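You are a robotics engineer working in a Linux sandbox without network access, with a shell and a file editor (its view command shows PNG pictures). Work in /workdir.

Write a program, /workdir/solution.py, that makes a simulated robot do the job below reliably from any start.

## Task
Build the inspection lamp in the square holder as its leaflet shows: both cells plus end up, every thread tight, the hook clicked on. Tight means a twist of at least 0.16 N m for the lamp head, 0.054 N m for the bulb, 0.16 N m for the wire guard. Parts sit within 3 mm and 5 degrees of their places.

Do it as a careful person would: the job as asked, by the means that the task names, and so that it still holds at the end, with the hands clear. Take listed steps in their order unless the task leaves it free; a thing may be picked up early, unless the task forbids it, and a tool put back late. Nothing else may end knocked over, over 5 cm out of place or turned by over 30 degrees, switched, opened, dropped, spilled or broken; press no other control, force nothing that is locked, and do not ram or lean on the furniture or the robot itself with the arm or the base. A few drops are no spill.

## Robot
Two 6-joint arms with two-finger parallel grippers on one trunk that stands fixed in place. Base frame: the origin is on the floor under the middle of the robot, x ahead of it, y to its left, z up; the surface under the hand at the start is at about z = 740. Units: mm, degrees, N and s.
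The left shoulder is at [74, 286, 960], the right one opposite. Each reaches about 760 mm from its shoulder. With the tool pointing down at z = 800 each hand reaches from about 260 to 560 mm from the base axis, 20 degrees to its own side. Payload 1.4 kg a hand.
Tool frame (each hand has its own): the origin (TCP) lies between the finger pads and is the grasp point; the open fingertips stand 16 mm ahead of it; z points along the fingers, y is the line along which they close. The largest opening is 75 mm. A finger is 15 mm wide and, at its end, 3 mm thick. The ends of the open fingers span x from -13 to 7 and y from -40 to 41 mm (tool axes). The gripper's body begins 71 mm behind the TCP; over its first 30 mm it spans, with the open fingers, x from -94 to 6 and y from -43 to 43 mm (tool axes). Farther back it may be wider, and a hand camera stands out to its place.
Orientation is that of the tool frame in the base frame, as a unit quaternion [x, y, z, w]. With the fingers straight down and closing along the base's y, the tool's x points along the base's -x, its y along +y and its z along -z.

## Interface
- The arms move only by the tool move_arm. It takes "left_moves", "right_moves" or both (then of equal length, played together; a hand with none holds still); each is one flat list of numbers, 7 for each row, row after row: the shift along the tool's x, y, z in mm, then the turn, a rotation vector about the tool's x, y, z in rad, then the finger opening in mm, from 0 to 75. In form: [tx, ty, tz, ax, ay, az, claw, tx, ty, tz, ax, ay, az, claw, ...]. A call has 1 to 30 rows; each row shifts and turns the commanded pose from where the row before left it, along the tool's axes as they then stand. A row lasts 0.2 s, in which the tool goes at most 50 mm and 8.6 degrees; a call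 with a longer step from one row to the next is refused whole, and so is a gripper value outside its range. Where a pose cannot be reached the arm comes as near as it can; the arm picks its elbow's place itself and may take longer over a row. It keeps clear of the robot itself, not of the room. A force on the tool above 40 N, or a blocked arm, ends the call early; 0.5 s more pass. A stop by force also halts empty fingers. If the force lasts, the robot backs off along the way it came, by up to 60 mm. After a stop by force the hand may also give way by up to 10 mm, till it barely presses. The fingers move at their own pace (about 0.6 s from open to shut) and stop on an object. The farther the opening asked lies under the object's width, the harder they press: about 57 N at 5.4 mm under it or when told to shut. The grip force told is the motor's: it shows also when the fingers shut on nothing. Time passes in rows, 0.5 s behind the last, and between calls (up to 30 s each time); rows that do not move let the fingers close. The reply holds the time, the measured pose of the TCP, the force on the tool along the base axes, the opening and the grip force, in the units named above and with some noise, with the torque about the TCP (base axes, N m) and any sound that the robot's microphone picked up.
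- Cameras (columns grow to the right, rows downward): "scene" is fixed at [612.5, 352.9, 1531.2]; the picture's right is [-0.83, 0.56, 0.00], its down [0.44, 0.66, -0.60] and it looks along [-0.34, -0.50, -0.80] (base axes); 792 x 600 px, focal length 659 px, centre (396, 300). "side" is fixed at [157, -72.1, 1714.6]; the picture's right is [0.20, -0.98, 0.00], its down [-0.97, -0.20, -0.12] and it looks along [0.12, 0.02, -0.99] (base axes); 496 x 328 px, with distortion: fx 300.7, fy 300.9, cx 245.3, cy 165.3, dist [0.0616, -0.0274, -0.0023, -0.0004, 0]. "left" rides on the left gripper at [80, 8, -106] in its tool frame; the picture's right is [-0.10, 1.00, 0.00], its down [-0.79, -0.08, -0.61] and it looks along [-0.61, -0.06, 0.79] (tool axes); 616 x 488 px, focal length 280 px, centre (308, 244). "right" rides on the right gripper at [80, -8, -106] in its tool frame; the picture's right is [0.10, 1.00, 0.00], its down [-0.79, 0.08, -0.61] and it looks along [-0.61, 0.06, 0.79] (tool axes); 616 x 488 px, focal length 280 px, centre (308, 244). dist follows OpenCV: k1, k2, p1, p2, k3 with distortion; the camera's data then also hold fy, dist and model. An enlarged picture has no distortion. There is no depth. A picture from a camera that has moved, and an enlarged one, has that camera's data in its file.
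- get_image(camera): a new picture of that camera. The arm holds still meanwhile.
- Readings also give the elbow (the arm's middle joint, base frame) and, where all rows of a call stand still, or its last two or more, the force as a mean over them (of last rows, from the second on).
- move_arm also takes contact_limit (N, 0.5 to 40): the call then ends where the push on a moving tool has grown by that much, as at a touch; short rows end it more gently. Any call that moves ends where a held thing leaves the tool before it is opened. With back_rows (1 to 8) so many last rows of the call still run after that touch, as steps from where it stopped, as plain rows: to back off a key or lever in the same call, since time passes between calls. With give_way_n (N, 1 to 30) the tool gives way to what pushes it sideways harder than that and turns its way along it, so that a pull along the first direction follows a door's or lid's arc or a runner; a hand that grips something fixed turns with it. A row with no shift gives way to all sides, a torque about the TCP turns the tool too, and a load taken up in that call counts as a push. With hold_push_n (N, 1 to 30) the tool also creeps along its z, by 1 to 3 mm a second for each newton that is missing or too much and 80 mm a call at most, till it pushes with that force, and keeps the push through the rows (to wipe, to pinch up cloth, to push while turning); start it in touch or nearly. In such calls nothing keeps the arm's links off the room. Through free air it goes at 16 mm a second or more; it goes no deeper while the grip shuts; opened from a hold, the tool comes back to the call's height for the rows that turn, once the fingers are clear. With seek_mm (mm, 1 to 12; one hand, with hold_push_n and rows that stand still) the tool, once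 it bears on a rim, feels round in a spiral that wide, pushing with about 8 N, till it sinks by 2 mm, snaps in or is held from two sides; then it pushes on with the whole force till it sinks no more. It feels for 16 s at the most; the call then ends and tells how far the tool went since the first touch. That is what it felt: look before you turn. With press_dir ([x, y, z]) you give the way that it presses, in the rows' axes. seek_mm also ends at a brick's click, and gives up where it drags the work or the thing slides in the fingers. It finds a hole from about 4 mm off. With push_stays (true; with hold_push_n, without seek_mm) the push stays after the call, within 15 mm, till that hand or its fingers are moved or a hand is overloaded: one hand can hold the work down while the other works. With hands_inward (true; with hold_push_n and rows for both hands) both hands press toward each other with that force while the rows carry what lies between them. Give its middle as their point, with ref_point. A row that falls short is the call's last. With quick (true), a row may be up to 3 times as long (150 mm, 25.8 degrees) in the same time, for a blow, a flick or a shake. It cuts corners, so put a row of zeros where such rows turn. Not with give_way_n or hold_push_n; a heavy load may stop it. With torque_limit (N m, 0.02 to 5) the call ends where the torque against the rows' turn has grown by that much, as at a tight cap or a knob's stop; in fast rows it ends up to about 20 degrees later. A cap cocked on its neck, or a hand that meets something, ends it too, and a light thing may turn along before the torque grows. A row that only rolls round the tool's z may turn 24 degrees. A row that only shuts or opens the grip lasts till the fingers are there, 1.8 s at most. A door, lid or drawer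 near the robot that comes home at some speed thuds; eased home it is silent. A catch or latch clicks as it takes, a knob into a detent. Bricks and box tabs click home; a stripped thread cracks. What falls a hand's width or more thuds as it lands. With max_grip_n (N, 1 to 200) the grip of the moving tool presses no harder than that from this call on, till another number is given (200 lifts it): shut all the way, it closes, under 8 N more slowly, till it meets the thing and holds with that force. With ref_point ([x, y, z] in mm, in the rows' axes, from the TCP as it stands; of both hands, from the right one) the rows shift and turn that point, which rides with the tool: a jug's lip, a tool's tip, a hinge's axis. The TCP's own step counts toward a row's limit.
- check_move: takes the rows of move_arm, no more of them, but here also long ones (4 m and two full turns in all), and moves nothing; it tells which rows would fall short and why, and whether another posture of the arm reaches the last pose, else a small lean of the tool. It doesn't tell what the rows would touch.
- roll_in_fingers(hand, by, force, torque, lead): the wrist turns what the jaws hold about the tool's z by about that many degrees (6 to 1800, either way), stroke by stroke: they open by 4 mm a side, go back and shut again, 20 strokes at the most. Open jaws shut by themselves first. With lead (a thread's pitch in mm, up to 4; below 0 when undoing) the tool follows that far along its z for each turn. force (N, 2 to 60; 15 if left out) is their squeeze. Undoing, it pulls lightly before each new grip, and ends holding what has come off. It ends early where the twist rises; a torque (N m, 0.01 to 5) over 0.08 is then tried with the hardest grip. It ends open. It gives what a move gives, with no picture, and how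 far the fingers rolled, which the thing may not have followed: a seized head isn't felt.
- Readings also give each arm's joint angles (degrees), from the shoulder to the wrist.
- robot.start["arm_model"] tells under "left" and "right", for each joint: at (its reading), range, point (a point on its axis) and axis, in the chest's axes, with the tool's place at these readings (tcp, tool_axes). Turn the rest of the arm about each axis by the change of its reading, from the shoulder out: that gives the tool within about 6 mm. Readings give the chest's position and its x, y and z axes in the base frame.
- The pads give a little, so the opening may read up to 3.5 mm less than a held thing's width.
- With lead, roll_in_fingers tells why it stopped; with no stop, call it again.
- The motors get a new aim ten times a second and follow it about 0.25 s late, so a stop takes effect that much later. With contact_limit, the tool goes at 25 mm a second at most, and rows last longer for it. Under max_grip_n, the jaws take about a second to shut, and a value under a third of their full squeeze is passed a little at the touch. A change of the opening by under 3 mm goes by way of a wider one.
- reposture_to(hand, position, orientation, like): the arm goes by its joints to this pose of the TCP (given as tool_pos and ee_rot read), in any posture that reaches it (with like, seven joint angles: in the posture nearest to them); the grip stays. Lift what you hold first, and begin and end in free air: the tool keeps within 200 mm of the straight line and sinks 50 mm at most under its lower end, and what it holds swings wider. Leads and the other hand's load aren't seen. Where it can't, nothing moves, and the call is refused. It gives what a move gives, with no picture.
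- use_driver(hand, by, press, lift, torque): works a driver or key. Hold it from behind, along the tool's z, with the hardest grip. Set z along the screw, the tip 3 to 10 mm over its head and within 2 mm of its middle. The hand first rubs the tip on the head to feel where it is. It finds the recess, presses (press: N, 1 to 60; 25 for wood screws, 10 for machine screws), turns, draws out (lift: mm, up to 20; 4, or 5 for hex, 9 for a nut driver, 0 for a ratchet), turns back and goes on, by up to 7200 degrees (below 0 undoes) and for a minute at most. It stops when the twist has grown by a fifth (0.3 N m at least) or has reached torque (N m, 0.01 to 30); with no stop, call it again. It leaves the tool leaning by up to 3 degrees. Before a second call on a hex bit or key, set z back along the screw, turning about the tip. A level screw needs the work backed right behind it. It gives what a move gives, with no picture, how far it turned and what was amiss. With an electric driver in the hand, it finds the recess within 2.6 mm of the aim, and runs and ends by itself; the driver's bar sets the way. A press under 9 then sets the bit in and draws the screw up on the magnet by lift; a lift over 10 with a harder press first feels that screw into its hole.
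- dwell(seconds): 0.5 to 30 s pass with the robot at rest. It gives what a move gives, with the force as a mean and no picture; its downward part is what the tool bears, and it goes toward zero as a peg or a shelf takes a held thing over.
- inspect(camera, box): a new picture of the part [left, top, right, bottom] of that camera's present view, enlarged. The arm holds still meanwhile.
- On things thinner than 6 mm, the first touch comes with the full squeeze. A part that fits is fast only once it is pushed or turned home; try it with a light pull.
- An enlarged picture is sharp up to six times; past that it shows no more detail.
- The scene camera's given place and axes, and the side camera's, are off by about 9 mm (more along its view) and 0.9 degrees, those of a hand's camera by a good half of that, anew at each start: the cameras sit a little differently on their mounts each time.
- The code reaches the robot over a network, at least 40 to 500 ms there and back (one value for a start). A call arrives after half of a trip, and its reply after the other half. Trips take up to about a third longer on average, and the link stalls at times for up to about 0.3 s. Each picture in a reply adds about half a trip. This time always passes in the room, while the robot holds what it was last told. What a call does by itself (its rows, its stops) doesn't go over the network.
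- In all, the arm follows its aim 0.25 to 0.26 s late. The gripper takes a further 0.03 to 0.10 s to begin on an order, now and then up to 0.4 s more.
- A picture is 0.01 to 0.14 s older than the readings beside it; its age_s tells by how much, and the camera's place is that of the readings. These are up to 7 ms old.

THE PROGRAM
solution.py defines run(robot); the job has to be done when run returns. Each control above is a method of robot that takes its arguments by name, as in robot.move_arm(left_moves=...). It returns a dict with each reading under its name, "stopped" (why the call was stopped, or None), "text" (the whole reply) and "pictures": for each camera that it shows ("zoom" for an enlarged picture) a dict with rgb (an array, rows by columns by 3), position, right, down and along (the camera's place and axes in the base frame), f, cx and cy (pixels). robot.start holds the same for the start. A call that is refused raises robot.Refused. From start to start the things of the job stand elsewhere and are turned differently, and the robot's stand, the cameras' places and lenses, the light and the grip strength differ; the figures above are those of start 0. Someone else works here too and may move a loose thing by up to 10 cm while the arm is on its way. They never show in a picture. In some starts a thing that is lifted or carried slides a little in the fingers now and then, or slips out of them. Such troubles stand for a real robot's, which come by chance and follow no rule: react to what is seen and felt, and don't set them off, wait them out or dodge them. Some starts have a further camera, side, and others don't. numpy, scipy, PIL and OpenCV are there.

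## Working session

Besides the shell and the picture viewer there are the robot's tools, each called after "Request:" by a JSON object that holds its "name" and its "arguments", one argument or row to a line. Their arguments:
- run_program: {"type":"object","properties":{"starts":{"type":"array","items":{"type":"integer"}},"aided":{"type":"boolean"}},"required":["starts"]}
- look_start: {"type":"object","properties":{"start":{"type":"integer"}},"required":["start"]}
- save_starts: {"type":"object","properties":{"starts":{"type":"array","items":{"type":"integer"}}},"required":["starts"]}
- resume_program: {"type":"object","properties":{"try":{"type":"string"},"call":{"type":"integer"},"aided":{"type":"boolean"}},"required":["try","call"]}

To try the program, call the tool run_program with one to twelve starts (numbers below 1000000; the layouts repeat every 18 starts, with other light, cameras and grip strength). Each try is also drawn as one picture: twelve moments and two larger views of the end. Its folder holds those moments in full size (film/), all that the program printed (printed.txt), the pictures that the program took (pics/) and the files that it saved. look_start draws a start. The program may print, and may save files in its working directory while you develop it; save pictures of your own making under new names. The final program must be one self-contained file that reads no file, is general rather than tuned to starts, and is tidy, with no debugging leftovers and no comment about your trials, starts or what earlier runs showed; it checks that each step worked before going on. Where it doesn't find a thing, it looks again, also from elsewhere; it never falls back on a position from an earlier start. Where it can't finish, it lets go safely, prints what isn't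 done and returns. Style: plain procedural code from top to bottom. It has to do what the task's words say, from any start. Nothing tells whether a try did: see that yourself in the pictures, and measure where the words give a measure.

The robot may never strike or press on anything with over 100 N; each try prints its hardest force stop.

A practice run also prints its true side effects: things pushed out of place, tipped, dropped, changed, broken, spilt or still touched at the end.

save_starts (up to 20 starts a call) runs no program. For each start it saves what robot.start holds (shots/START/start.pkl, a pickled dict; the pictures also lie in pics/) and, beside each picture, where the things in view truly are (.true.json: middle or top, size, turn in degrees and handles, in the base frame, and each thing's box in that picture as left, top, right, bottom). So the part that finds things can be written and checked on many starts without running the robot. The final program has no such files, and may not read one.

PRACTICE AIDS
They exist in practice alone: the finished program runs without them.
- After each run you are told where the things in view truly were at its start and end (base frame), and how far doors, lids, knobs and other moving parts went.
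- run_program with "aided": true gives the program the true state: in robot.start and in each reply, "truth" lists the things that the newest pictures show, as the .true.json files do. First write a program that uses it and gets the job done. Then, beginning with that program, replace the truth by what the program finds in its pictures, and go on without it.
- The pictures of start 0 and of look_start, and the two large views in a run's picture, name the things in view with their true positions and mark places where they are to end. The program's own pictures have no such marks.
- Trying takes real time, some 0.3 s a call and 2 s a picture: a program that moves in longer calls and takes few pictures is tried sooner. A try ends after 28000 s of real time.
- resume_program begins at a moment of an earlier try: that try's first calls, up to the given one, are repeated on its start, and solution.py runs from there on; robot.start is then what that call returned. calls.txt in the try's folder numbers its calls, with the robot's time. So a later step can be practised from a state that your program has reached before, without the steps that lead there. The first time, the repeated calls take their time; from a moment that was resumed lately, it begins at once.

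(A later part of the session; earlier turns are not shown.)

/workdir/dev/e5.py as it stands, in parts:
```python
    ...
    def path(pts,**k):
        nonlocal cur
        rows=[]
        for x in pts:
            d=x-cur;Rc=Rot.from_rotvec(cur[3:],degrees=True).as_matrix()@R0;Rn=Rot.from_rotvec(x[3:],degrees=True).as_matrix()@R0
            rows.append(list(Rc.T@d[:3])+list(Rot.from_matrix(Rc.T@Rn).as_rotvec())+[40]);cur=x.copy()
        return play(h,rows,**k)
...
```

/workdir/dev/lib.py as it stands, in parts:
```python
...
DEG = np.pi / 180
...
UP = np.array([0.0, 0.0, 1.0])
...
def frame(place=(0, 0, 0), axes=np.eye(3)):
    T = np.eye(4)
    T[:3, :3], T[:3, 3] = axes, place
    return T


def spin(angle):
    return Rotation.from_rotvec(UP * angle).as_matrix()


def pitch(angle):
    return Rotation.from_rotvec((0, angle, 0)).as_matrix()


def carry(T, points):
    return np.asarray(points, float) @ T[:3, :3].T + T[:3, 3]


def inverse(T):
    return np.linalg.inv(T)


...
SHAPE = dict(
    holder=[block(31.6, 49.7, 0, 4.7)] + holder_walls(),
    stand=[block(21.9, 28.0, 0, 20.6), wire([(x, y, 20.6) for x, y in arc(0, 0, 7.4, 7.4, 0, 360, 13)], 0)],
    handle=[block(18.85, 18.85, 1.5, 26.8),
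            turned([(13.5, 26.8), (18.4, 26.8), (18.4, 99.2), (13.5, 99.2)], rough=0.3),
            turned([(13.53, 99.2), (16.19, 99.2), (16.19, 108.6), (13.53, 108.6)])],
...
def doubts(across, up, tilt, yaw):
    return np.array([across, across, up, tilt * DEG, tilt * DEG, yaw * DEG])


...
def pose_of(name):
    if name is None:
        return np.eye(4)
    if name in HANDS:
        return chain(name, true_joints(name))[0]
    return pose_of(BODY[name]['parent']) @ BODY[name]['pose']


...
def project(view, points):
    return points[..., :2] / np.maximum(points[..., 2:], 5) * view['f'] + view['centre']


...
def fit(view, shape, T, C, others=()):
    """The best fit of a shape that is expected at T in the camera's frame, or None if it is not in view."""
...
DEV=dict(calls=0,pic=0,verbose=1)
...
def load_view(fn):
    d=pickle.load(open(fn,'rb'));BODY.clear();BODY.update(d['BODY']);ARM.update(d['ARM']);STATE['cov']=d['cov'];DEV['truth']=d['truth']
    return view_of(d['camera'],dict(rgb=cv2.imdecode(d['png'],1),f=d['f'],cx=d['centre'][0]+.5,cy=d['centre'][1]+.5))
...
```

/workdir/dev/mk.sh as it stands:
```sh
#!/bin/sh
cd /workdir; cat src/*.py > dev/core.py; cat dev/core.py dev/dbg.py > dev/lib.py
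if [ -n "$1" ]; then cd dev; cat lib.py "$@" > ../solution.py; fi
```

```bash
cd /workdir; sed -n '/^\[122\]/,/^\[140\]/p' runs/030_start3/log.txt | cut -c1-200; grep -n "FOUND.*LYING\|DROP\|RIGHT\|SPOT\|TROUBLE\|DONE" runs/030_start3/log.txt | cut -c1-200 | head -40; cat dev/dbg.py | head -80; ls runs/030_start3 | head; ls runs/030_start3/pics | sed -n 120,135p
```

```text
[122]    see right hook 0.37 moved [ 0.  0. -0. -0.  0. -0.]
[122] seen_at hook False
[123] viewpoint right (450, 270, 980, -70, 15) True t 160.6 cpu 69
[124]    see right holder 0.72 moved [ 0.3  0.1  0.6  0.1  0.  -0.1]
[124]    see right handle 0.70 moved [ 0.4  0.5 -0.1 -0.1 -0.   0.1]
[124]    see right head 0.65 moved [ 0.2 -0.1 -0.7 -0.2  0.  -0.1]
[124]    see right stand 0.86 moved [-0.   0.3  0.1  0.   0.1 -0. ]
[124]    see right guard 0.75 moved [-0.  -0.1  0.   0.   0.   0. ]
[124]    see right cell 1 0.00 moved [-0. -0. -0. -0.  0.  0.]
[124]    see right cell 2 0.65 moved [ 0.   0.   0.2  0.   0.  -0. ]
[124]    see right globe 0.37 moved [ 0. -0.  0. -0.  0. -0.]
[124]    see right bulb 0.81 moved [-0.  -0.   0.1  0.  -0.   0. ]
[124]    see right reflector 0.70 moved [ 0.  -0.   0.1 -0.  -0.   0. ]
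[131]    see right hook 0.61 moved [-19.2 -12.  -10.6   3.2  -4.6 -89.3]
[131] seen_at hook True
[131] PLAN bulb [560. 134. 739.] -> [378. 176. 739.] left tilt 25 pick -18 put -21 swing -21..-21 cpu 79
[131] >> pick_up ['bulb'] t 160.6
[131] >> park ['right'] t 160.6
[134]    see left bulb 0.79 moved [-2.2  0.1  1.7  0.2 -0.  -0.2]
[136]    see left bulb 0.64 moved [-0.7 -0.2 -0.5 -0.2  0.1 -0. ]
[138]    see left bulb 0.58 moved [-0.2 -0.  -0.   0.1 -0.1 -0.1]
[139] gripped 23.8 10.1
[141]    see left bulb 0.62 moved [ 0.2  0.5 -0.3  0.6  0.6  0. ]
[148] DROP bulb 55 [{'name': 'bulb', 'centre': [364.0, 154.0, 753.0], 'size': [25.0, 25.0, 51.0], 'yaw': 133.0, 'tilt': 90, 'foot_top_z': [735.0, 770.0]}]
[148] >> park ['left'] t 211.7
[150] viewpoint scene None True t 220.1 cpu 80
[151]    see scene holder 0.75 moved [ 0.  0. -0. -0. -0. -0.]
[151]    see scene handle 0.80 moved [ 0.  0. -0.  0.  0.  0.]
[151]    see scene head 0.72 moved [-0. -0.  0.  0.  0.  0.]
[151]    see scene stand 0.94 moved [ 0.  0. -0.  0. -0. -0.]
[151]    see scene guard 0.72 moved [-0.  0.  0.  0.  0.  0.]
[151]    see scene cell 1 0.77 moved [ 0.  0. -0. -0.  0. -0.]
[151]    see scene cell 2 0.79 moved [-0.  0.  0.  0.  0. -0.]
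[151]    see scene hook 0.43 moved [ 0.  0.  0. -0. -0. -0.]
[151]    see scene globe 0.32 moved [ 0. -0.  0. -0.  0.  0.]
[151]    see scene reflector 0.67 moved [ 0.  0.  0.  0. -0. -0.]
[158]    see scene bulb 0.27 moved [-0. -0.  0.  0. -0.  0.]
[158] seen_at bulb False
[159] viewpoint left (300, 140, 970, 0, 8) True t 228.0 cpu 83
[160]    see left holder 0.64 moved [ 0.4 -2.3 -0.7 -0.2  0.  -0.1]
[160]    see left handle 0.62 moved [ 0.2 -1.  -1.1  0.  -0.  -0.1]
[160]    see left head 0.53 moved [-0.3  0.1  0.1  0.   0.   0. ]
[160]    see left stand 0.81 moved [-0.4  0.1  0.6 -0.   0.1 -0. ]
[160]    see left guard 0.70 moved [0.  0.  0.1 0.  0.  0. ]
[160]    see left cell 1 0.51 moved [-0.3 -0.   0.1  0.  -0.   0. ]
[160]    see left cell 2 0.79 moved [-0.  -0.   0.1  0.   0.  -0. ]
[160]    see left hook 0.37 moved [ 0.  0.  0.  0. -0.  0.]
[160]    see left globe 0.19 moved [-0.  0.  0.  0.  0. -0.]
[160]    see left reflector 0.52 moved [ 0.  0. -0.  0. -0.  0.]
[167]    see left bulb 0.18 moved [ 0.  0.  0. -0. -0.  0.]
[167] seen_at bulb False
[168] viewpoint left (440, 110, 950, -10, 22) True t 234.3 cpu 86
[169]    see left holder 0.75 moved [ 2.3  1.4  0.5 -0.1 -0.2  0.5]
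[169]    see left handle 0.60 moved [-0.1 -0.1  0.2 -0.  -0.1 -0. ]
[169]    see left head 0.68 moved [-0.2  0.2  0.3  0.1 -0.   0.1]
[169]    see left stand 0.90 moved [ 0.2 -0.1 -0.1  0.  -0.   0. ]
[169]    see left guard 0.71 moved [ 0.  -0.1  0.3 -0.1  0.   0. ]
[169]    see left cell 1 0.00 moved [-0. -0.  0.  0.  0.  0.]
[169]    see left cell 2 0.82 moved [-0.   0.1 -0.1 -0.  -0.  -0. ]
[169]    see left hook 0.34 moved [ 0. -0. -0.  0. -0.  0.]
[169]    see left globe 0.00 moved [ 0.  0.  0.  0.  0. -0.]
[169]    see left reflector 0.55 moved [ 0. -0.  0. -0. -0. -0.]
[176]    see left bulb 0.15 moved [-0.  0. -0.  0.  0.  0.]
[176] seen_at bulb False
[176] >> park ['left'] t 234.3
[178] viewpoint right (300, 140, 970, 0, 8) True t 246.3 cpu 89
[179]    see right holder 0.72 moved [ 3.5  5.9  6.3  0.9 -0.4 -0.2]
[179]    see right handle 0.00 moved [-0.  0.  0.  0. -0.  0.]
[179]    see right head 0.69 moved [ 1.  -0.1 -0.5  0.   0.  -0.2]
[179]    see right stand 0.92 moved [-0.3 -0.5  0.5 -0.  -0.   0. ]
[179]    see right guard 0.71 moved [-0.7  0.3  0.6  0.2  0.1 -0. ]
[179]    see right cell 1 0.00 moved [ 0.  0.  0.  0. -0. -0.]
[179]    see right cell 2 0.76 moved [-0.   0.   0.1  0.   0.  -0. ]
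[179]    see right hook 0.42 moved [ 0. -0.  0. -0. -0.  0.]
[179]    see right globe 0.63 moved [ 0.  -0.1 -0.  -0.   0.   0. ]
[179]    see right reflector 0.64 moved [ 0.  0.  0. -0. -0.  0.]
[186]    see right bulb 0.17 moved [ 0.  0.  0.  0. -0.  0.]
[186] seen_at bulb False
[187] viewpoint right (440, 110, 950, -10, 22) True t 252.5 cpu 92
[188]    see right holder 0.79 moved [ 2.3 -0.3  2.7  0.2 -0.2 -0.3]
[188]    see right handle 0.75 moved [ 0.1  0.1  0.  -0.1  0.   0. ]
[188]    see right head 0.70 moved [ 0.2  0.  -0.1 -0.  -0.  -0. ]
[188]    see right stand 0.00 moved [ 0. -0.  0.  0. -0. -0.]
[188]    see right guard 0.72 moved [ 0.1  0.1 -0.2  0.  -0.  -0. ]
[188]    see right cell 1 0.00 moved [-0.  0.  0.  0. -0. -0.]
[188]    see right cell 2 0.79 moved [ 0.   0.   0.1  0.   0.  -0. ]
[188]    see right hook 0.26 moved [ 0. -0. -0. -0. -0. -0.]
[188]    see right globe 0.00 moved [-0. -0. -0.  0. -0.  0.]
[188]    see right reflector 0.66 moved [ 0.   0.   0.1 -0.  -0.   0. ]
[195]    see right bulb 0.16 moved [ 0.  0.  0.  0.  0. -0.]
[195] seen_at bulb False
[196] viewpoint right (310, 170, 990, -85, 12) True t 259.8 cpu 95
[197]    see right holder 0.74 moved [-1.7  0.5 -0.6  0.1  0.2 -0. ]
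[197]    see right handle 0.67 moved [ 0.9  0.8 -0.7  0.  -0.   0.1]
[197]    see right head 0.00 moved [-0.  0. -0.  0.  0.  0.]
[197]    see right stand 0.89 moved [-0.4 -0.2  0.3  0.   0.  -0. ]
[197]    see right guard 0.76 moved [-0.2  0.   0.3 -0.   0.1 -0. ]
[197]    see right cell 1 0.75 moved [-0.2 -0.1  0.6  0.1  0.   0. ]
[197]    see right cell 2 0.74 moved [-0.1 -0.   0.1  0.   0.   0. ]
[197]    see right hook 0.00 moved [ 0.  0.  0.  0.  0. -0.]
[197]    see right globe 0.35 moved [ 0.  0.  0. -0. -0. -0.]
[197]    see right reflector 0.66 moved [ 0.   0.1  0.   0.  -0.   0. ]
[204]    see right bulb 0.24 moved [ 0. -0.  0. -0.  0. -0.]
[204] seen_at bulb False
[205] viewpoint right (450, 270, 980, -70, 15) True t 265.7 cpu 97
[206]    see right holder 0.72 moved [ 1.4 -1.   0.3  0.  -0.  -0.2]
[206]    see right handle 0.72 moved [ 0.5  0.6 -0.1 -0.  -0.   0.1]
[206]    see right head 0.66 moved [ 0.1  0.  -0.3 -0.1  0.  -0. ]
[206]    see right stand 0.88 moved [-0.1  0.2  0.1  0.   0.  -0. ]
[206]    see right guard 0.72 moved [-0.1  0.   0.1 -0.   0.  -0. ]
[206]    see right cell 1 0.00 moved [ 0.  0.  0.  0. -0.  0.]
[206]    see right cell 2 0.73 moved [-0.   0.   0.2  0.   0.  -0. ]
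[206]    see right hook 0.51 moved [ 2.  -5.3 -0.  -0.4 -0.   0.2]
[206]    see right globe 0.37 moved [ 0. -0.  0.  0. -0.  0.]
[206]    see right reflector 0.66 moved [ 0.  -0.1  0.1 -0.  -0.  -0. ]
[213]    see right bulb 0.16 moved [0. 0. 0. 0. 0. 0.]
[213] seen_at bulb False
[213] viewpoint right (320, 60, 1030, 20, 15) False t 265.7 cpu 100
[213] >> park ['right'] t 265.7
[215] viewpoint left (310, 170, 990, -85, 12) True t 280.1 cpu 100
[216]    see left holder 0.71 moved [-1.1 -2.2 -1.  -0.2  0.2 -0.1]
[216]    see left handle 0.66 moved [-0.6 -0.9  0.1  0.  -0.2 -0.3]
[216]    see left head 0.00 moved [ 0. -0.  0. -0.  0. -0.]
[216]    see left stand 0.84 moved [ 0.2 -0.2 -0.1 -0.  -0.   0. ]
[216]    see left guard 0.24 moved [-0.  0.  0.  0.  0. -0.]
[216]    see left cell 1 0.00 moved [ 0. -0.  0. -0. -0. -0.]
[216]    see left cell 2 0.76 moved [-0.2 -0.2 -0.1  0.  -0.1  0.1]
[216]    see left hook 0.27 moved [ 0. -0.  0. -0. -0.  0.]
[216]    see left globe 0.31 moved [0. 0. 0. 0. 0. 0.]
[216]    see left reflector 0.64 moved [ 0.   0.   0.1 -0.  -0.  -0. ]
[223]    see left bulb 0.15 moved [ 0.  0.  0.  0. -0. -0.]
[223] seen_at bulb False
[224] viewpoint left (450, 270, 980, -70, 15) True t 286.2 cpu 103
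[225]    see left holder 0.71 moved [-1.   2.4 -2.7  0.2  0.3  0.2]
[225]    see left handle 0.58 moved [ 0.9  1.2  1.2  0.  -0.1  0.1]
[225]    see left head 0.74 moved [ 0.4 -0.9 -0.1  0.1 -0.  -0. ]
[225]    see left stand 0.73 moved [ 0.  -0.   0.1 -0.   0.   0. ]
[225]    see left guard 0.60 moved [ 0.  -0.1  0.1 -0.   0.   0. ]
[225]    see left cell 1 0.00 moved [-0.  0.  0. -0.  0. -0.]
[225]    see left cell 2 0.53 moved [-0.1  0.   0.2  0.  -0.   0. ]
[225]    see left hook 0.26 moved [0. 0. 0. 0. 0. 0.]
[225]    see left globe 0.00 moved [0. 0. 0. 0. 0. 0.]
[225]    see left reflector 0.37 moved [-0.  0.  0.  0.  0. -0.]
[232]    see left bulb 0.22 moved [ 0.  0.  0. -0. -0.  0.]
[232] seen_at bulb False
[233] viewpoint left (320, 60, 1030, 20, 15) True t 294.6 cpu 106
[234]    see left holder 0.64 moved [ 1.9 -2.1  3.2 -0.3 -0.4 -0.1]
[234]    see left handle 0.63 moved [ 0.3 -0.3 -0.5  0.  -0.  -0. ]
[234]    see left head 0.62 moved [ 0.1 -0.  -0.1  0.  -0.  -0. ]
[234]    see left stand 0.76 moved [-0.1 -0.1  0.3 -0.   0.   0. ]
[234]    see left guard 0.67 moved [-0.1  0.2  0.7  0.   0.1 -0. ]
[234]    see left cell 1 0.67 moved [-0.1 -0.   0.1  0.   0.   0. ]
[234]    see left cell 2 0.73 moved [-0.  0.  0.  0.  0. -0.]
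[234]    see left hook 0.38 moved [-0.  0.  0.  0.  0.  0.]
[234]    see left globe 0.30 moved [ 0. -0.  0. -0.  0.  0.]
[234]    see left reflector 0.64 moved [-0.  -0.   0.1 -0.  -0.  -0. ]
[241]    see left bulb 0.21 moved [-0. -0. -0. -0.  0.  0.]
[241] seen_at bulb False
[241] >> park ['left'] t 294.6
[242] viewpoint scene None True t 303.5 cpu 109
[243]    see scene holder 0.74 moved [ 0.  0. -0. -0. -0. -0.]
[243]    see scene handle 0.80 moved [ 0.  0. -0.  0. -0.  0.]
[243]    see scene head 0.72 moved [-0. -0. -0.  0. -0.  0.]
[243]    see scene stand 0.93 moved [ 0. -0. -0.  0. -0. -0.]
[243]    see scene guard 0.71 moved [-0.  0.  0.  0.  0.  0.]
[243]    see scene cell 1 0.77 moved [ 0.  0.  0. -0.  0. -0.]
[243]    see scene cell 2 0.78 moved [-0.  0.  0. -0.  0. -0.]
[243]    see scene hook 0.21 moved [ 0.  0.  0.  0. -0.  0.]
[243]    see scene globe 0.31 moved [ 0.  0.  0. -0. -0. -0.]
[243]    see scene reflector 0.67 moved [ 0. -0.  0.  0. -0. -0.]
[249] FOUND bulb LYING camera scene [380. 187. 752.] | bulb[364.0, 154.0] z735.0 t90 y133.0
[250]    see scene bulb 0.71 moved [ 0.3 -0.1 -0.2  0.1  0.9  0. ]
[250] PLAN globe [ 348. -117.  740.] -> [556. 147. 740.] left tilt 25 pick -55 put -17 swing -17..-17 cpu 120
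[250] >> pick_up ['globe'] t 303.5
[252]    see left globe 0.46 moved [ 0.9 -2.7  3.8 -0.7  0.   0.1]
[254]    see left globe 0.71 moved [ 0.8  0.1  0.5  0.  -0.   0. ]
[256]    see left globe 0.71 moved [0.5 0.1 0.1 0.  0.1 0.1]
[257] gripped 37.0 14.4
[259]    see left globe 0.90 moved [-0.1 -0.1  0.1  0.1  0.  -0. ]
[266] DROP globe 55 [{'name': 'lamp globe', 'centre': [574.0, 143.0, 759.0], 'size': [38.0, 38.0, 68.0], 'yaw': 12.0, 'tilt': 90, 'foot_top_z': [734.0, 785.0]}]
[266] >> park ['left'] t 354.2
[267] viewpoint scene None True t 359.0 cpu 122
[268]    see scene holder 0.75 moved [ 0.  0. -0. -0. -0. -0.]
[268]    see scene handle 0.81 moved [ 0.  0. -0.  0. -0.  0.]
[268]    see scene head 0.72 moved [-0.  0. -0.  0. -0.  0.]
[268]    see scene stand 0.95 moved [ 0.  0. -0.  0. -0. -0.]
[268]    see scene guard 0.72 moved [-0.  0.  0.  0.  0.  0.]
[268]    see scene cell 1 0.77 moved [ 0.  0.  0. -0.  0. -0.]
[268]    see scene cell 2 0.78 moved [-0.  0.  0. -0.  0. -0.]
[268]    see scene hook 0.20 moved [ 0.  0.  0.  0. -0. -0.]
[268]    see scene bulb 0.75 moved [ 0. -0.  0. -0. -0.  0.]
[268]    see scene reflector 0.69 moved [ 0. -0.  0.  0. -0. -0.]
[275]    see scene globe 0.10 moved [-0. -0.  0. -0.  0.  0.]
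[275] seen_at globe False
[276] viewpoint left (300, 140, 970, 0, 8) True t 366.4 cpu 125
[277]    see left holder 0.67 moved [-3.7  1.5 -5.7  0.4  0.5 -0.3]
[277]    see left handle 0.60 moved [ 0.1 -0.3 -0.2 -0.  -0.  -0. ]
[277]    see left head 0.53 moved [-0.1  0.1  0.4  0.1 -0.   0. ]
[277]    see left stand 0.83 moved [-0.4  0.2  0.5 -0.   0.  -0. ]
[277]    see left guard 0.70 moved [-0.   0.1 -0.   0.  -0.  -0. ]
[277]    see left cell 1 0.75 moved [-0.3 -0.1 -0.3 -0.  -0.1  0.1]
[277]    see left cell 2 0.74 moved [-0.  -0.1  0.1  0.   0.   0. ]
[277]    see left hook 0.44 moved [ 0.  0.  0.  0. -0.  0.]
[277]    see left bulb 0.68 moved [-0.6  0.2  0.6 -0.1 -0.3 -0. ]
[277]    see left reflector 0.56 moved [ 0.  0.  0.  0. -0.  0.]
[284]    see left globe 0.08 moved [ 0. -0.  0. -0. -0.  0.]
[284] seen_at globe False
[285] viewpoint left (440, 110, 950, -10, 22) True t 372.1 cpu 127
[286]    see left holder 0.74 moved [ 2.3  2.9 -0.   0.2 -0.2  0.4]
[286]    see left handle 0.61 moved [-0.  -0.1 -0.  -0.  -0.  -0. ]
[286]    see left head 0.68 moved [-0.2  0.2  0.2  0.  -0.   0. ]
[286]    see left stand 0.89 moved [ 0.2 -0.1 -0.1  0.  -0.   0. ]
[286]    see left guard 0.69 moved [ 0.  -0.1  0.3 -0.   0.   0. ]
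[286]    see left cell 1 0.00 moved [ 0. -0.  0.  0. -0.  0.]
[286]    see left cell 2 0.82 moved [ 0.   0.1  0.  -0.   0.  -0. ]
[286]    see left hook 0.18 moved [ 0. -0. -0. -0.  0. -0.]
[286]    see left bulb 0.00 moved [ 0.  0.  0.  0. -0.  0.]
[286]    see left reflector 0.59 moved [-0.  -0.   0.1 -0.  -0.  -0. ]
[293]    see left globe 0.09 moved [ 0. -0.  0. -0. -0.  0.]
[293] seen_at globe False
[293] >> park ['left'] t 372.1
[295] viewpoint right (300, 140, 970, 0, 8) True t 384.0 cpu 130
[296]    see right holder 0.75 moved [-0.9  1.1 -0.3  0.   0.   0.1]
[296]    see right handle 0.00 moved [ 0.  0.  0. -0.  0. -0.]
[296]    see right head 0.67 moved [ 0.2  0.1 -0.2  0.   0.  -0. ]
[296]    see right stand 0.92 moved [ 0.4  0.1 -0.4  0.  -0.   0. ]
[296]    see right guard 0.72 moved [-0.3  0.1  0.4  0.   0.  -0. ]
[296]    see right cell 1 0.00 moved [ 0. -0.  0.  0.  0.  0.]
[296]    see right cell 2 0.79 moved [-0.   0.   0.2  0.   0.  -0. ]
[296]    see right hook 0.16 moved [-0.  0.  0.  0.  0. -0.]
[296]    see right bulb 0.73 moved [-0.   0.  -0.1  0.   0.  -0. ]
[296]    see right reflector 0.71 moved [ 0.  0.  0.  0. -0.  0.]
[303]    see right globe 0.17 moved [-0.  0. -0. -0.  0. -0.]
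[303] seen_at globe False
[304] viewpoint right (440, 110, 950, -10, 22) True t 390.0 cpu 132
[305]    see right holder 0.79 moved [ 2.5 -0.9  2.3  0.1 -0.2 -0.3]
[305]    see right handle 0.77 moved [-0.1 -0.   0.3 -0.1 -0.   0. ]
[305]    see right head 0.69 moved [ 0.3 -0.  -0.2 -0.  -0.  -0.1]
[305]    see right stand 0.00 moved [-0.  0.  0.  0. -0.  0.]
[305]    see right guard 0.72 moved [ 0.2  0.1 -0.3  0.  -0.  -0. ]
[305]    see right cell 1 0.00 moved [ 0.  0.  0. -0.  0. -0.]
[305]    see right cell 2 0.80 moved [ 0.   0.   0.1  0.   0.  -0. ]
[305]    see right hook 0.19 moved [ 0.  0.  0.  0.  0. -0.]
< truncated lines 244-401 >
... head 0.73 moved [-0.  0. -0.  0.  0.  0.]
[382]    see scene stand 0.94 moved [ 0. -0. -0.  0. -0. -0.]
[382]    see scene guard 0.71 moved [-0.  0.  0.  0.  0.  0.]
[382]    see scene cell 1 0.77 moved [ 0.  0.  0. -0.  0. -0.]
[382]    see scene cell 2 0.79 moved [-0.  0.  0. -0.  0. -0.]
[382]    see scene hook 0.27 moved [ 0.  0.  0.  0. -0. -0.]
[382]    see scene globe 0.36 moved [-0. -0.  0. -0. -0. -0.]
[382]    see scene bulb 0.75 moved [ 0. -0. -0. -0. -0.  0.]
[382]    see scene reflector 0.68 moved [ 0. -0.  0.  0. -0. -0.]
[382] PART handle t 468.9
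[382] CHECKPOINT 382
[382] >> move_aside ['hook'] t 468.9
[382] PLAN hook [447.  44. 743.] -> [316.  57. 739.] None cpu 175
[382] PLAN hook [447.  44. 743.] -> [346.  57. 739.] None cpu 176
[382] PLAN hook [447.  44. 743.] -> [ 316. -123.  739.] None cpu 177
[382] PLAN hook [447.  44. 743.] -> [376.  57. 739.] None cpu 178
[382] TROUBLE the hook cannot be taken out of the holder | hook[347.0, 96.0] z733.0 t96 y41.0
handle: the hook cannot be taken out of the holder
[382] >> find_again [] t 468.9
[382] viewpoint scene None True t 468.9 cpu 178
[383]    see scene holder 0.74 moved [ 0.  0. -0. -0. -0. -0.]
[383]    see scene handle 0.81 moved [ 0.  0. -0.  0.  0.  0.]
[383]    see scene head 0.73 moved [-0.  0. -0.  0. -0.  0.]
[383]    see scene stand 0.95 moved [ 0.  0. -0.  0. -0. -0.]
[383]    see scene guard 0.72 moved [-0.  0.  0.  0.  0.  0.]
[383]    see scene cell 1 0.77 moved [ 0.  0.  0. -0.  0. -0.]
[383]    see scene cell 2 0.79 moved [-0.  0.  0. -0.  0. -0.]
[383]    see scene hook 0.27 moved [-0. -0. -0.  0.  0.  0.]
[383]    see scene globe 0.37 moved [ 0.  0. -0.  0.  0.  0.]
[383]    see scene bulb 0.75 moved [ 0. -0. -0. -0. -0.  0.]
[383]    see scene reflector 0.69 moved [ 0. -0.  0.  0. -0. -0.]
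[383] PART handle t 468.9
[383] CHECKPOINT 383
[383] >> move_aside ['hook'] t 468.9
[383] PLAN hook [447.  44. 743.] -> [316.  57. 739.] None cpu 179
[383] PLAN hook [447.  44. 743.] -> [346.  57. 739.] None cpu 180
[383] PLAN hook [447.  44. 743.] -> [ 316. -123.  739.] None cpu 181
[383] PLAN hook [447.  44. 743.] -> [376.  57. 739.] None cpu 182
[383] TROUBLE the hook cannot be taken out of the holder | hook[347.0, 96.0] z733.0 t96 y41.0
handle: the hook cannot be taken out of the holder
[383] >> find_again [] t 468.9
[383] viewpoint scene None True t 468.9 cpu 182
[384]    see scene holder 0.75 moved [ 0.  0. -0. -0. -0. -0.]
[384]    see scene handle 0.81 moved [ 0.  0. -0.  0.  0.  0.]
[384]    see scene head 0.73 moved [-0. -0. -0.  0.  0.  0.]
[384]    see scene stand 0.95 moved [ 0. -0.  0.  0. -0. -0.]
[384]    see scene guard 0.72 moved [-0.  0.  0.  0.  0.  0.]
[384]    see scene cell 1 0.77 moved [ 0.  0.  0. -0.  0. -0.]
[384]    see scene cell 2 0.79 moved [-0.  0.  0. -0.  0. -0.]
[384]    see scene hook 0.26 moved [-0.  0. -0.  0.  0.  0.]
[384]    see scene globe 0.36 moved [ 0.  0.  0. -0. -0. -0.]
[384]    see scene bulb 0.75 moved [ 0. -0. -0. -0. -0.  0.]
[384]    see scene reflector 0.68 moved [ 0. -0.  0.  0. -0. -0.]
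[384] PART handle t 468.9
[384] CHECKPOINT 384
[384] >> move_aside ['hook'] t 468.9
[384] PLAN hook [447.  44. 743.] -> [316.  57. 739.] None cpu 184
[384] PLAN hook [447.  44. 743.] -> [346.  57. 739.] None cpu 185
[384] PLAN hook [447.  44. 743.] -> [ 316. -123.  739.] None cpu 186
[384] PLAN hook [447.  44. 743.] -> [376.  57. 739.] None cpu 187
[384] TROUBLE the hook cannot be taken out of the holder | hook[347.0, 96.0] z733.0 t96 y41.0
handle: the hook cannot be taken out of the holder
[384] >> find_again [] t 468.9
[384] viewpoint scene None True t 468.9 cpu 187
[385]    see scene holder 0.75 moved [ 0.  0. -0. -0. -0. -0.]
[385]    see scene handle 0.80 moved [ 0.  0. -0.  0. -0.  0.]
[385]    see scene head 0.73 moved [-0. -0. -0.  0. -0.  0.]
[385]    see scene stand 0.95 moved [ 0. -0. -0.  0. -0. -0.]
[385]    see scene guard 0.72 moved [-0.  0.  0.  0.  0.  0.]
[385]    see scene cell 1 0.77 moved [ 0.  0.  0. -0.  0. -0.]
[385]    see scene cell 2 0.79 moved [-0.  0.  0. -0.  0. -0.]
[385]    see scene hook 0.26 moved [-0.  0. -0.  0. -0. -0.]
[385]    see scene globe 0.36 moved [ 0. -0. -0. -0.  0.  0.]
[385]    see scene bulb 0.75 moved [ 0. -0. -0. -0. -0.  0.]
[385]    see scene reflector 0.68 moved [ 0. -0.  0.  0. -0. -0.]
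[385] PART handle t 468.9
[385] CHECKPOINT 385
[385] >> move_aside ['hook'] t 468.9
[385] PLAN hook [446.  44. 743.] -> [316.  57. 739.] None cpu 189
[385] PLAN hook [446.  44. 743.] -> [346.  57. 739.] None cpu 190
[385] PLAN hook [446.  44. 743.] -> [ 316. -123.  739.] None cpu 191
[385] PLAN hook [446.  44. 743.] -> [376.  57. 739.] None cpu 192
[385] TROUBLE the hook cannot be taken out of the holder | hook[347.0, 96.0] z733.0 t96 y41.0
handle: the hook cannot be taken out of the holder
[385] >> find_again [] t 468.9
[385] viewpoint scene None True t 468.9 cpu 192
[386]    see scene holder 0.74 moved [ 0.  0. -0. -0. -0. -0.]
[386]    see scene handle 0.81 moved [ 0.  0. -0.  0. -0.  0.]
[386]    see scene head 0.72 moved [-0.  0. -0.  0. -0.  0.]
[386]    see scene stand 0.94 moved [ 0.  0. -0.  0. -0. -0.]
[386]    see scene guard 0.72 moved [-0.  0.  0.  0.  0.  0.]
[386]    see scene cell 1 0.77 moved [ 0.  0.  0. -0.  0. -0.]
[386]    see scene cell 2 0.79 moved [-0.  0.  0. -0.  0. -0.]
[386]    see scene hook 0.24 moved [ 0.  0.  0. -0. -0. -0.]
[386]    see scene globe 0.39 moved [ 0. -0.  0.  0. -0.  0.]
[386]    see scene bulb 0.75 moved [ 0. -0. -0. -0. -0.  0.]
[386]    see scene reflector 0.69 moved [ 0. -0.  0.  0. -0. -0.]
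[386] PART handle t 468.9
[386] CHECKPOINT 386
[386] >> move_aside ['hook'] t 468.9
[386] PLAN hook [446.  44. 743.] -> [316.  57. 739.] None cpu 193
[386] PLAN hook [446.  44. 743.] -> [346.  57. 739.] None cpu 194
[386] PLAN hook [446.  44. 743.] -> [ 316. -123.  739.] None cpu 195
[386] PLAN hook [446.  44. 743.] -> [376.  57. 739.] None cpu 196
[386] TROUBLE the hook cannot be taken out of the holder | hook[347.0, 96.0] z733.0 t96 y41.0
handle: the hook cannot be taken out of the holder
[386] >> find_again [] t 468.9
[386] viewpoint scene None True t 468.9 cpu 196
[387]    see scene holder 0.74 moved [ 0.  0. -0. -0. -0. -0.]
[387]    see scene handle 0.80 moved [ 0.  0. -0. -0. -0.  0.]
[387]    see scene head 0.73 moved [-0. -0. -0.  0.  0.  0.]
[387]    see scene stand 0.94 moved [ 0.  0. -0.  0. -0. -0.]
[387]    see scene guard 0.72 moved [-0.  0.  0.  0.  0.  0.]
[387]    see scene cell 1 0.78 moved [ 0.  0.  0. -0.  0. -0.]
[387]    see scene cell 2 0.79 moved [-0.  0.  0. -0.  0. -0.]
[387]    see scene hook 0.25 moved [ 0.  0.  0.  0.  0. -0.]
[387]    see scene globe 0.39 moved [ 0.  0. -0.  0.  0. -0.]
[387]    see scene bulb 0.77 moved [ 0. -0. -0. -0. -0.  0.]
[387]    see scene reflector 0.68 moved [ 0. -0.  0.  0. -0. -0.]
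[387] PART handle t 468.9
[387] CHECKPOINT 387
[387] >> move_aside ['hook'] t 468.9
[387] PLAN hook [446.  44. 743.] -> [316.  57. 739.] None cpu 198
[387] PLAN hook [446.  44. 743.] -> [346.  57. 739.] None cpu 199
[387] PLAN hook [446.  44. 743.] -> [ 316. -123.  739.] None cpu 200
[387] PLAN hook [446.  44. 743.] -> [376.  57. 739.] None cpu 201
[387] TROUBLE the hook cannot be taken out of the holder | hook[347.0, 96.0] z733.0 t96 y41.0
handle: the hook cannot be taken out of the holder
[387] >> find_again [] t 468.9
[387] viewpoint scene None True t 468.9 cpu 201
[388]    see scene holder 0.75 moved [ 0.  0. -0. -0. -0. -0.]
[388]    see scene handle 0.80 moved [ 0.  0. -0.  0.  0.  0.]
[388]    see scene head 0.72 moved [-0.  0. -0.  0. -0.  0.]
[388]    see scene stand 0.95 moved [ 0.  0. -0.  0. -0. -0.]
[388]    see scene guard 0.72 moved [-0.  0.  0.  0.  0.  0.]
[388]    see scene cell 1 0.77 moved [ 0.  0.  0. -0.  0. -0.]
[388]    see scene cell 2 0.79 moved [-0.  0.  0. -0.  0. -0.]
[388]    see scene hook 0.28 moved [ 0.  0.  0.  0. -0.  0.]
[388]    see scene globe 0.40 moved [-0. -0. -0.  0. -0. -0.]
[388]    see scene bulb 0.75 moved [ 0. -0. -0. -0. -0.  0.]
[388]    see scene reflector 0.70 moved [ 0. -0.  0.  0. -0. -0.]
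[388] PART handle t 468.9
[388] CHECKPOINT 388
[388] >> move_aside ['hook'] t 468.9
[388] PLAN hook [446.  44. 743.] -> [316.  57. 739.] None cpu 202
[388] PLAN hook [446.  44. 743.] -> [346.  57. 739.] None cpu 203
[388] PLAN hook [446.  44. 743.] -> [ 316. -123.  739.] None cpu 204
[388] PLAN hook [446.  44. 743.] -> [376.  57. 739.] None cpu 205
[388] TROUBLE the hook cannot be taken out of the holder | hook[347.0, 96.0] z733.0 t96 y41.0
handle: the hook cannot be taken out of the holder
[388] TROUBLE not done: handle, cell 1, cell 2, head, reflector, bulb, globe, guard, hook | handle[616.0, 17.0] z740.0 t0 y124.0 cell[473.0, 178.0] z740.0 t0 y125.0 cell[337.0, 282.0] z740.0 t0 y-18.0
The lamp is not finished; not done: handle, cell 1, cell 2, head, reflector, bulb, globe, guard, hook.
87:[67] DROP hook 55 [{'name': 'swivel hook', 'centre': [355.0, 106.0, 752.0], 'size': [29.0, 24.0, 55.0], 'yaw': 19.0, 'tilt': 88, 'foot_top_z': [733.0, 772.0]}]
189:[148] DROP bulb 55 [{'name': 'bulb', 'centre': [364.0, 154.0, 753.0], 'size': [25.0, 25.0, 51.0], 'yaw': 133.0, 'tilt': 90, 'foot_top_z': [735.0, 770.0]}]
336:[249] FOUND bulb LYING camera scene [380. 187. 752.] | bulb[364.0, 154.0] z735.0 t90 y133.0
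345:[266] DROP globe 55 [{'name': 'lamp globe', 'centre': [574.0, 143.0, 759.0], 'size': [38.0, 38.0, 68.0], 'yaw': 12.0, 'tilt': 90, 'foot_top_z': [734.0, 785.0]}]
505:[375] FOUND globe LYING camera left [578. 132. 760.] | globe[574.0, 143.0] z734.0 t90 y12.0
514:[376] TROUBLE the hook cannot be taken out of the holder | hook[347.0, 96.0] z733.0 t96 y41.0
538:[380] TROUBLE the hook cannot be taken out of the holder | hook[347.0, 96.0] z733.0 t96 y41.0
560:[381] TROUBLE the hook cannot be taken out of the holder | hook[347.0, 96.0] z733.0 t96 y41.0
582:[382] TROUBLE the hook cannot be taken out of the holder | hook[347.0, 96.0] z733.0 t96 y41.0
604:[383] TROUBLE the hook cannot be taken out of the holder | hook[347.0, 96.0] z733.0 t96 y41.0
626:[384] TROUBLE the hook cannot be taken out of the holder | hook[347.0, 96.0] z733.0 t96 y41.0
648:[385] TROUBLE the hook cannot be taken out of the holder | hook[347.0, 96.0] z733.0 t96 y41.0
670:[386] TROUBLE the hook cannot be taken out of the holder | hook[347.0, 96.0] z733.0 t96 y41.0
692:[387] TROUBLE the hook cannot be taken out of the holder | hook[347.0, 96.0] z733.0 t96 y41.0
714:[388] TROUBLE the hook cannot be taken out of the holder | hook[347.0, 96.0] z733.0 t96 y41.0
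716:[388] TROUBLE not done: handle, cell 1, cell 2, head, reflector, bulb, globe, guard, hook | handle[616.0, 17.0] z740.0 t0 y124.0 cell[473.0, 178.0] z740.0 t0 y125.0 cell[337.0, 282.0] z740.0 t0 y-
np.set_printoptions(precision=2,suppress=True,linewidth=200)
def overlay(view,name=None,im=None,col=(255,0,255),shape=None,T=None,others=None):
    im=view['rgb'].copy() if im is None else im
    if T is None: T=relation(view['camera'],name)[0]
    if shape is None: shape=shape_of(name);others=in_the_way(view['camera'],name)
    dots=outline(shape,T,4*np.linalg.norm(T[:3,3])/view['f'],others or ())
    uv,_,ok=in_picture(view,T,dots)
    for u,v in np.round(uv[ok]).astype(int): im[v,u]=col
    return im
KEY={'lamp handle':'handle','dry cell':'cell','lamp head':'head','reflector':'reflector','bulb':'bulb','lamp globe':'globe','wire guard':'guard','swivel hook':'hook'}
import pickle,os,sys,time
DEV=dict(calls=0,pic=0,verbose=1)
class Spy:
    def __init__(s,r): s.r=r;s.start=r.start;s.Refused=r.Refused
    def __getattr__(s,n):
        def f(**k):
            r=getattr(s.r,n)(**k);DEV['calls']+=1;DEV['last']=r
            if r.get('truth'): DEV['truth']=r['truth']
            if 'time_s' in r: DEV['t']=r['time_s']
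            snd=[l for l in r['text'].split('\n') if not l.startswith(('left_','right_','chest','time_s','left joints','right joints','truth'))]
            if n not in('inspect','get_image') and snd and any(snd): say('  text:',' | '.join(snd)[:300])
            return r
        return f
def say(*a): print(f"[{DEV['calls']}]",*a)
_measure=measure
def measure(view,name,*a,**k):
    before=relation(view['camera'],name)[0];pre=pickle.dumps(BODY);r=_measure(view,name,*a,**k)
    if 'n' not in view: DEV['pic']+=1;view['n']=DEV['calls'];view['dbg']=view['rgb'].copy();view['log']=[]
    after=relation(view['camera'],name)[0]
    d=step_of(inverse(before)@after)*[1,1,1,57.3,57.3,57.3]
    if DEV['verbose']: say('   see',view['camera'][7:],name,'%.2f'%r,'moved',d.round(1))
    overlay(view,name,view['dbg'],(255,0,255) if r>=.35 else (255,255,0))
    view['log'].append((name,r,pre))
    if DEV.get('save',1):
        cv2.imwrite('v%04d.jpg'%view['n'],view['dbg'][:,:,::-1],[1,92])
    return r
_snap=snap
def snap(camera,*a,**k):
    view=_snap(camera,*a,**k)
    if view is not None and DEV.get('save',1):
        pickle.dump(dict(png=cv2.imencode('.png',view['rgb'])[1],f=view['f'],centre=view['centre'],camera=camera,BODY=BODY,ARM=ARM,cov=STATE['cov'].astype(np.float64),truth=DEV.get('truth')),open('s%04d.pkl'%DEV['calls'],'wb'))
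    return view
def keep(tag):
    say('CHECKPOINT',tag)
    pickle.dump((BODY,ARM,{k:v for k,v in STATE.items() if k!='robot'},DEV['calls']),open('ck_%s.pkl'%tag,'wb'))
def restore(robot,run,tag):
    b,a,s,c=pickle.load(open(f'/workdir/runs/{run}/ck_{tag}.pkl','rb'));BODY.update(b);ARM.update(a);STATE.update(s,robot=Spy(robot));DEV['calls']=c
def load_view(fn):
    d=pickle.load(open(fn,'rb'));BODY.clear();BODY.update(d['BODY']);ARM.update(d['ARM']);STATE['cov']=d['cov'];DEV['truth']=d['truth']
    return view_of(d['camera'],dict(rgb=cv2.imdecode(d['png'],1),f=d['f'],cx=d['centre'][0]+.5,cy=d['centre'][1]+.5))
def true_of(*names):
    return [(KEY[t['name']],t['centre'],t['foot_top_z'],t.get('tilt'),t['yaw']) for t in DEV['truth'] if KEY.get(t['name']) in names]
def from_truth(robot):
    n=0
    for t in robot.start['truth']:
        k=KEY.get(t['name'])
        if k:
            if k=='cell': n+=1
            add_body(k if k!='cell' else f'cell {n}','table',frame([*t['centre'][:2],t['foot_top_z'][0]-740],spin(t['yaw']*DEG)),doubts(1,.1,.1,2 if k in('handle','guard','hook') else 0))
        if t['name']=='red scrap tray':
            add_body('holder','table',frame([t['centre'][0]+100,t['centre'][1]-358,0]),doubts(3,.1,.1,1))
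            add_body('stand','table',frame([t['centre'][0]-5,t['centre'][1]-448,0]),doubts(5,.1,.1,1))
_print=print
def print(*a,**k):
    with open('log.txt','a') as f: _print(*a,**k,file=f)
    if DEV.get('echo',1): _print(*a,**k)
DEV['echo']=0
calls.txt
ck_376.pkl
ck_380.pkl
ck_381.pkl
ck_382.pkl
ck_383.pkl
ck_384.pkl
ck_385.pkl
ck_386.pkl
ck_387.pkl
087_zoom.png
088_zoom.json
088_zoom.png
089_zoom.json
089_zoom.png
092_left.json
092_left.png
093_zoom.json
093_zoom.png
094_zoom.json
094_zoom.png
095_zoom.json
095_zoom.png
096_zoom.json
096_zoom.png
097_zoom.json
```

```bash
cd /workdir; grep -h -B1 "seen_at bulb True" runs/0*/log.txt | cut -c1-120 | head; cat dev/t33.py; ls runs/030_start9/s00[5-9]*.pkl | tr '\n' ' '
```

```text
[55]    see right bulb 0.77 moved [-0.9  8.4  0.6 -0.9  0.5  0. ]
[55] seen_at bulb True
from lib import *
import re
DEV['save']=0;DEV['verbose']=0
W=sys.stdout.write
def scans_of(run):
    L=open(f'/workdir/runs/{run}/log.txt').read().split('\n');out=[];last=-9
    for l in L:
        m=re.match(r'\[(\d+)\] SCAN (\w+) \[(.*)\]',l)
        if m:
            n=int(m[1]);mid=np.array([float(x) for x in re.findall(r'\(([-\d.]+)\)',m[3])])
            if n!=last+1: out.append([])
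            out[-1].append((n,mid));last=n
    return out
if __name__=='__main__':
  for run in sys.argv[1:]:
    for k,group in enumerate(scans_of(run)):
        sc=[(load_view(f'/workdir/runs/{run}/s{n:04d}.pkl'),mid) for n,mid in group]
        STATE['slots']={n:b['slot'] for n,b in BODY.items()}
        tr=[t for t in DEV['truth'] if t['name'] in KEY]
        for name in SEARCH_ORDER:
            if name in BODY: continue
            t0=time.time();search(sc,name,False)
            if name not in BODY: search(sc,name,True)
            cand=[t for t in tr if KEY[t['name']]==kind_of(name)]
            if name in BODY:
                c=carry(pose_of(name),UP*SIZE[kind_of(name)][1]/2);a=pose_of(name)[:3,2]
                t=min(cand,key=lambda t:np.linalg.norm(c-t['centre']),default=None)
                if lies(name) or t is None or t['tilt']>20 or np.linalg.norm(c-t['centre'])>25:
                    s=max(fit_body(v,name)['share'] for v,_ in sc)
                    W(f"{run} {k} {name}: err {(c-t['centre']).round() if t else None} tilt {np.arccos(a[2])/DEG:.0f}/{t and t['tilt']} dir {np.arctan2(a[1],a[0])/DEG:.0f}/{t and t['yaw']} share {s:.2f} {time.time()-t0:.0f}s\n")
            else: W(f"{run} {k} {name}: none; truth {[(t['centre'],t['tilt']) for t in cand]} {time.time()-t0:.0f}s\n")
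runs/030_start9/s0054.pkl runs/030_start9/s0056.pkl runs/030_start9/s0057.pkl runs/030_start9/s0058.pkl runs/030_start9/s0059.pkl runs/030_start9/s0060.pkl runs/030_start9/s0061.pkl runs/030_start9/s0062.pkl runs/030_start9/s0063.pkl runs/030_start9/s0065.pkl runs/030_start9/s0066.pkl runs/030_start9/s0067.pkl runs/030_start9/s0068.pkl runs/030_start9/s0069.pkl runs/030_start9/s0070.pkl runs/030_start9/s0071.pkl runs/030_start9/s0072.pkl runs/030_start9/s0074.pkl runs/030_start9/s0075.pkl runs/030_start9/s0076.pkl runs/030_start9/s0077.pkl runs/030_start9/s0078.pkl runs/030_start9/s0079.pkl runs/030_start9/s0080.pkl runs/030_start9/s0081.pkl runs/030_start9/s0084.pkl runs/030_start9/s0085.pkl runs/030_start9/s0086.pkl runs/030_start9/s0087.pkl runs/030_start9/s0088.pkl runs/030_start9/s0089.pkl runs/030_start9/s0090.pkl runs/030_start9/s0091.pkl runs/030_start9/s0093.pkl runs/030_start9/s0094.pkl runs/030_start9/s0095.pkl runs/030_start9/s0096.pkl runs/030_start9/s0097.pkl runs/030_start9/s0098.pkl runs/030_start9/s0099.pkl 
```

```bash
cd /workdir/dev; export OMP_NUM_THREADS=1 OPENBLAS_NUM_THREADS=1; ./mk.sh; cat > t35.py <<'E'
from lib import *
import glob
DEV['save']=0;DEV['verbose']=0
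tiles=[]
for run,lo,hi,c in (('030_start9',54,118,(513,256,750)),('030_start12',60,124,(426,-190,750)),('030_start3',150,240,(347,96,750))):
    cand=[]
    for n in range(lo,hi):
        fn=f'/workdir/runs/{run}/s{n:04d}.pkl'
        if not os.path.exists(fn): continue
        v=load_view(fn);p=carry(inverse(pose_of(v['camera'])),c);uv=project(v,p);s=v['f']/p[2]
        if p[2]>20 and (uv>35*s).all() and (uv<v['size']-35*s).all():
            r=int(40*s);u,w=uv.astype(int)
            cand.append((s,cv2.resize(v['rgb'][max(0,w-r):w+r,max(0,u-r):u+r],(240,240),interpolation=cv2.INTER_CUBIC)))
    cand.sort(key=lambda c:-c[0]);row=[c[1] for c in cand[:4]];row+=[np.zeros((240,240,3),np.uint8)]*(4-len(row));tiles.append(np.hstack(row))
cv2.imwrite('/workdir/pics/a.png',np.vstack(tiles)[:,:,::-1])
E
python3 t35.py
```

```text
(no output)
```

View /workdir/pics/a.png

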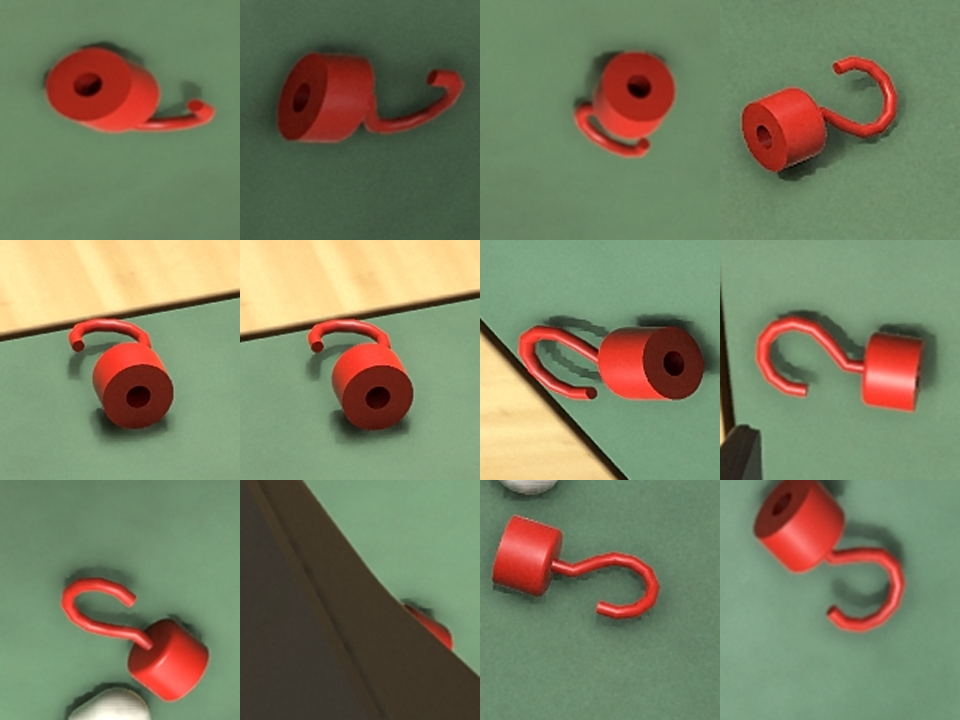

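```bash
cd /workdir/dev; export OMP_NUM_THREADS=1 OPENBLAS_NUM_THREADS=1; cat > t36.py <<'E'
from lib import *
import glob
DEV['save']=0;DEV['verbose']=0
W=sys.stdout.write
for run,lo,hi,c in (('030_start9',54,118,(513,256,750)),('030_start12',60,124,(426,-190,750)),('030_start3',150,240,(347,96,750))):
    cand=[]
    for n in range(lo,hi):
        fn=f'/workdir/runs/{run}/s{n:04d}.pkl'
        if not os.path.exists(fn): continue
        v=load_view(fn);p=carry(inverse(pose_of(v['camera'])),c);uv=project(v,p);s=v['f']/p[2]
        if p[2]>20 and (uv>35*s).all() and (uv<v['size']-35*s).all(): cand.append((s,fn))
    cand.sort(reverse=True)
    for s,fn in cand[:3]:
        v=load_view(fn);eye=inverse(pose_of(v['camera']));t=[t for t in DEV['truth'] if t['name']=='swivel hook']
        if not t: continue
        t=t[0];best=[]
        for yaw in (t['yaw'],t['yaw']+180):
          for roll in range(-90,91,30):
            T=frame(t['centre'],spin(yaw*DEG)@pitch(96*DEG))@frame(-UP*27.5,spin(roll*DEG))
            f=fit(v,SHAPE['hook'],eye@T,np.diag(doubts(5,5,4,15)**2))
            if f: best.append((f['share'],pose_of(v['camera'])@f['pose']))
        sh,T=max(best,key=lambda b:b[0]);e=Rotation.from_matrix(T[:3,:3]).as_euler('ZYZ',degrees=True)
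        W(f"{run} {fn[-9:]} s {s:.1f} share {sh:.2f} ZYZ {e.round()} mid {carry(T,UP*27.5).round(1)} truth {t['centre']} {t['yaw']} {t['tilt']}\n")
E
python3 t36.py
```

```text
030_start9 s0090.pkl s 1.8 share 0.24 ZYZ [152.  94. 101.] mid [520.3 257.  758.1] truth [513.0, 256.0, 750.0] -24.0 96
030_start9 s0080.pkl s 1.8 share 0.26 ZYZ [-23. 102.  75.] mid [508.  261.3 741.8] truth [513.0, 256.0, 750.0] -24.0 96
030_start9 s0117.pkl s 1.7 share 0.32 ZYZ [150.  94. -92.] mid [516.5 258.5 750.1] truth [513.0, 256.0, 750.0] -24.0 96
030_start12 s0066.pkl s 2.3 share 0.40 ZYZ [ -6.  94. -56.] mid [ 425.5 -196.5  762. ] truth [426.0, -190.0, 750.0] 177.0 96
030_start12 s0063.pkl s 2.3 share 0.39 ZYZ [ -7.  95. -56.] mid [ 425.3 -198.1  761. ] truth [426.0, -190.0, 750.0] 177.0 96
030_start12 s0075.pkl s 2.1 share 0.45 ZYZ [-177.   92.   88.] mid [ 434.1 -193.4  758. ] truth [426.0, -190.0, 750.0] 177.0 96
030_start3 s0200.pkl s 2.0 share 0.50 ZYZ [ 44. 102. -81.] mid [345.6  97.4 746.6] truth [347.0, 96.0, 750.0] 41.0 96
030_start3 s0209.pkl s 1.8 share 0.13 ZYZ [-141.   93.  -66.] mid [348.6 101.4 757.3] truth [347.0, 96.0, 750.0] 41.0 96
030_start3 s0154.pkl s 1.8 share 0.48 ZYZ [ 44. 100. -82.] mid [347.6  94.2 745.8] truth [347.0, 96.0, 750.0] 41.0 96
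```

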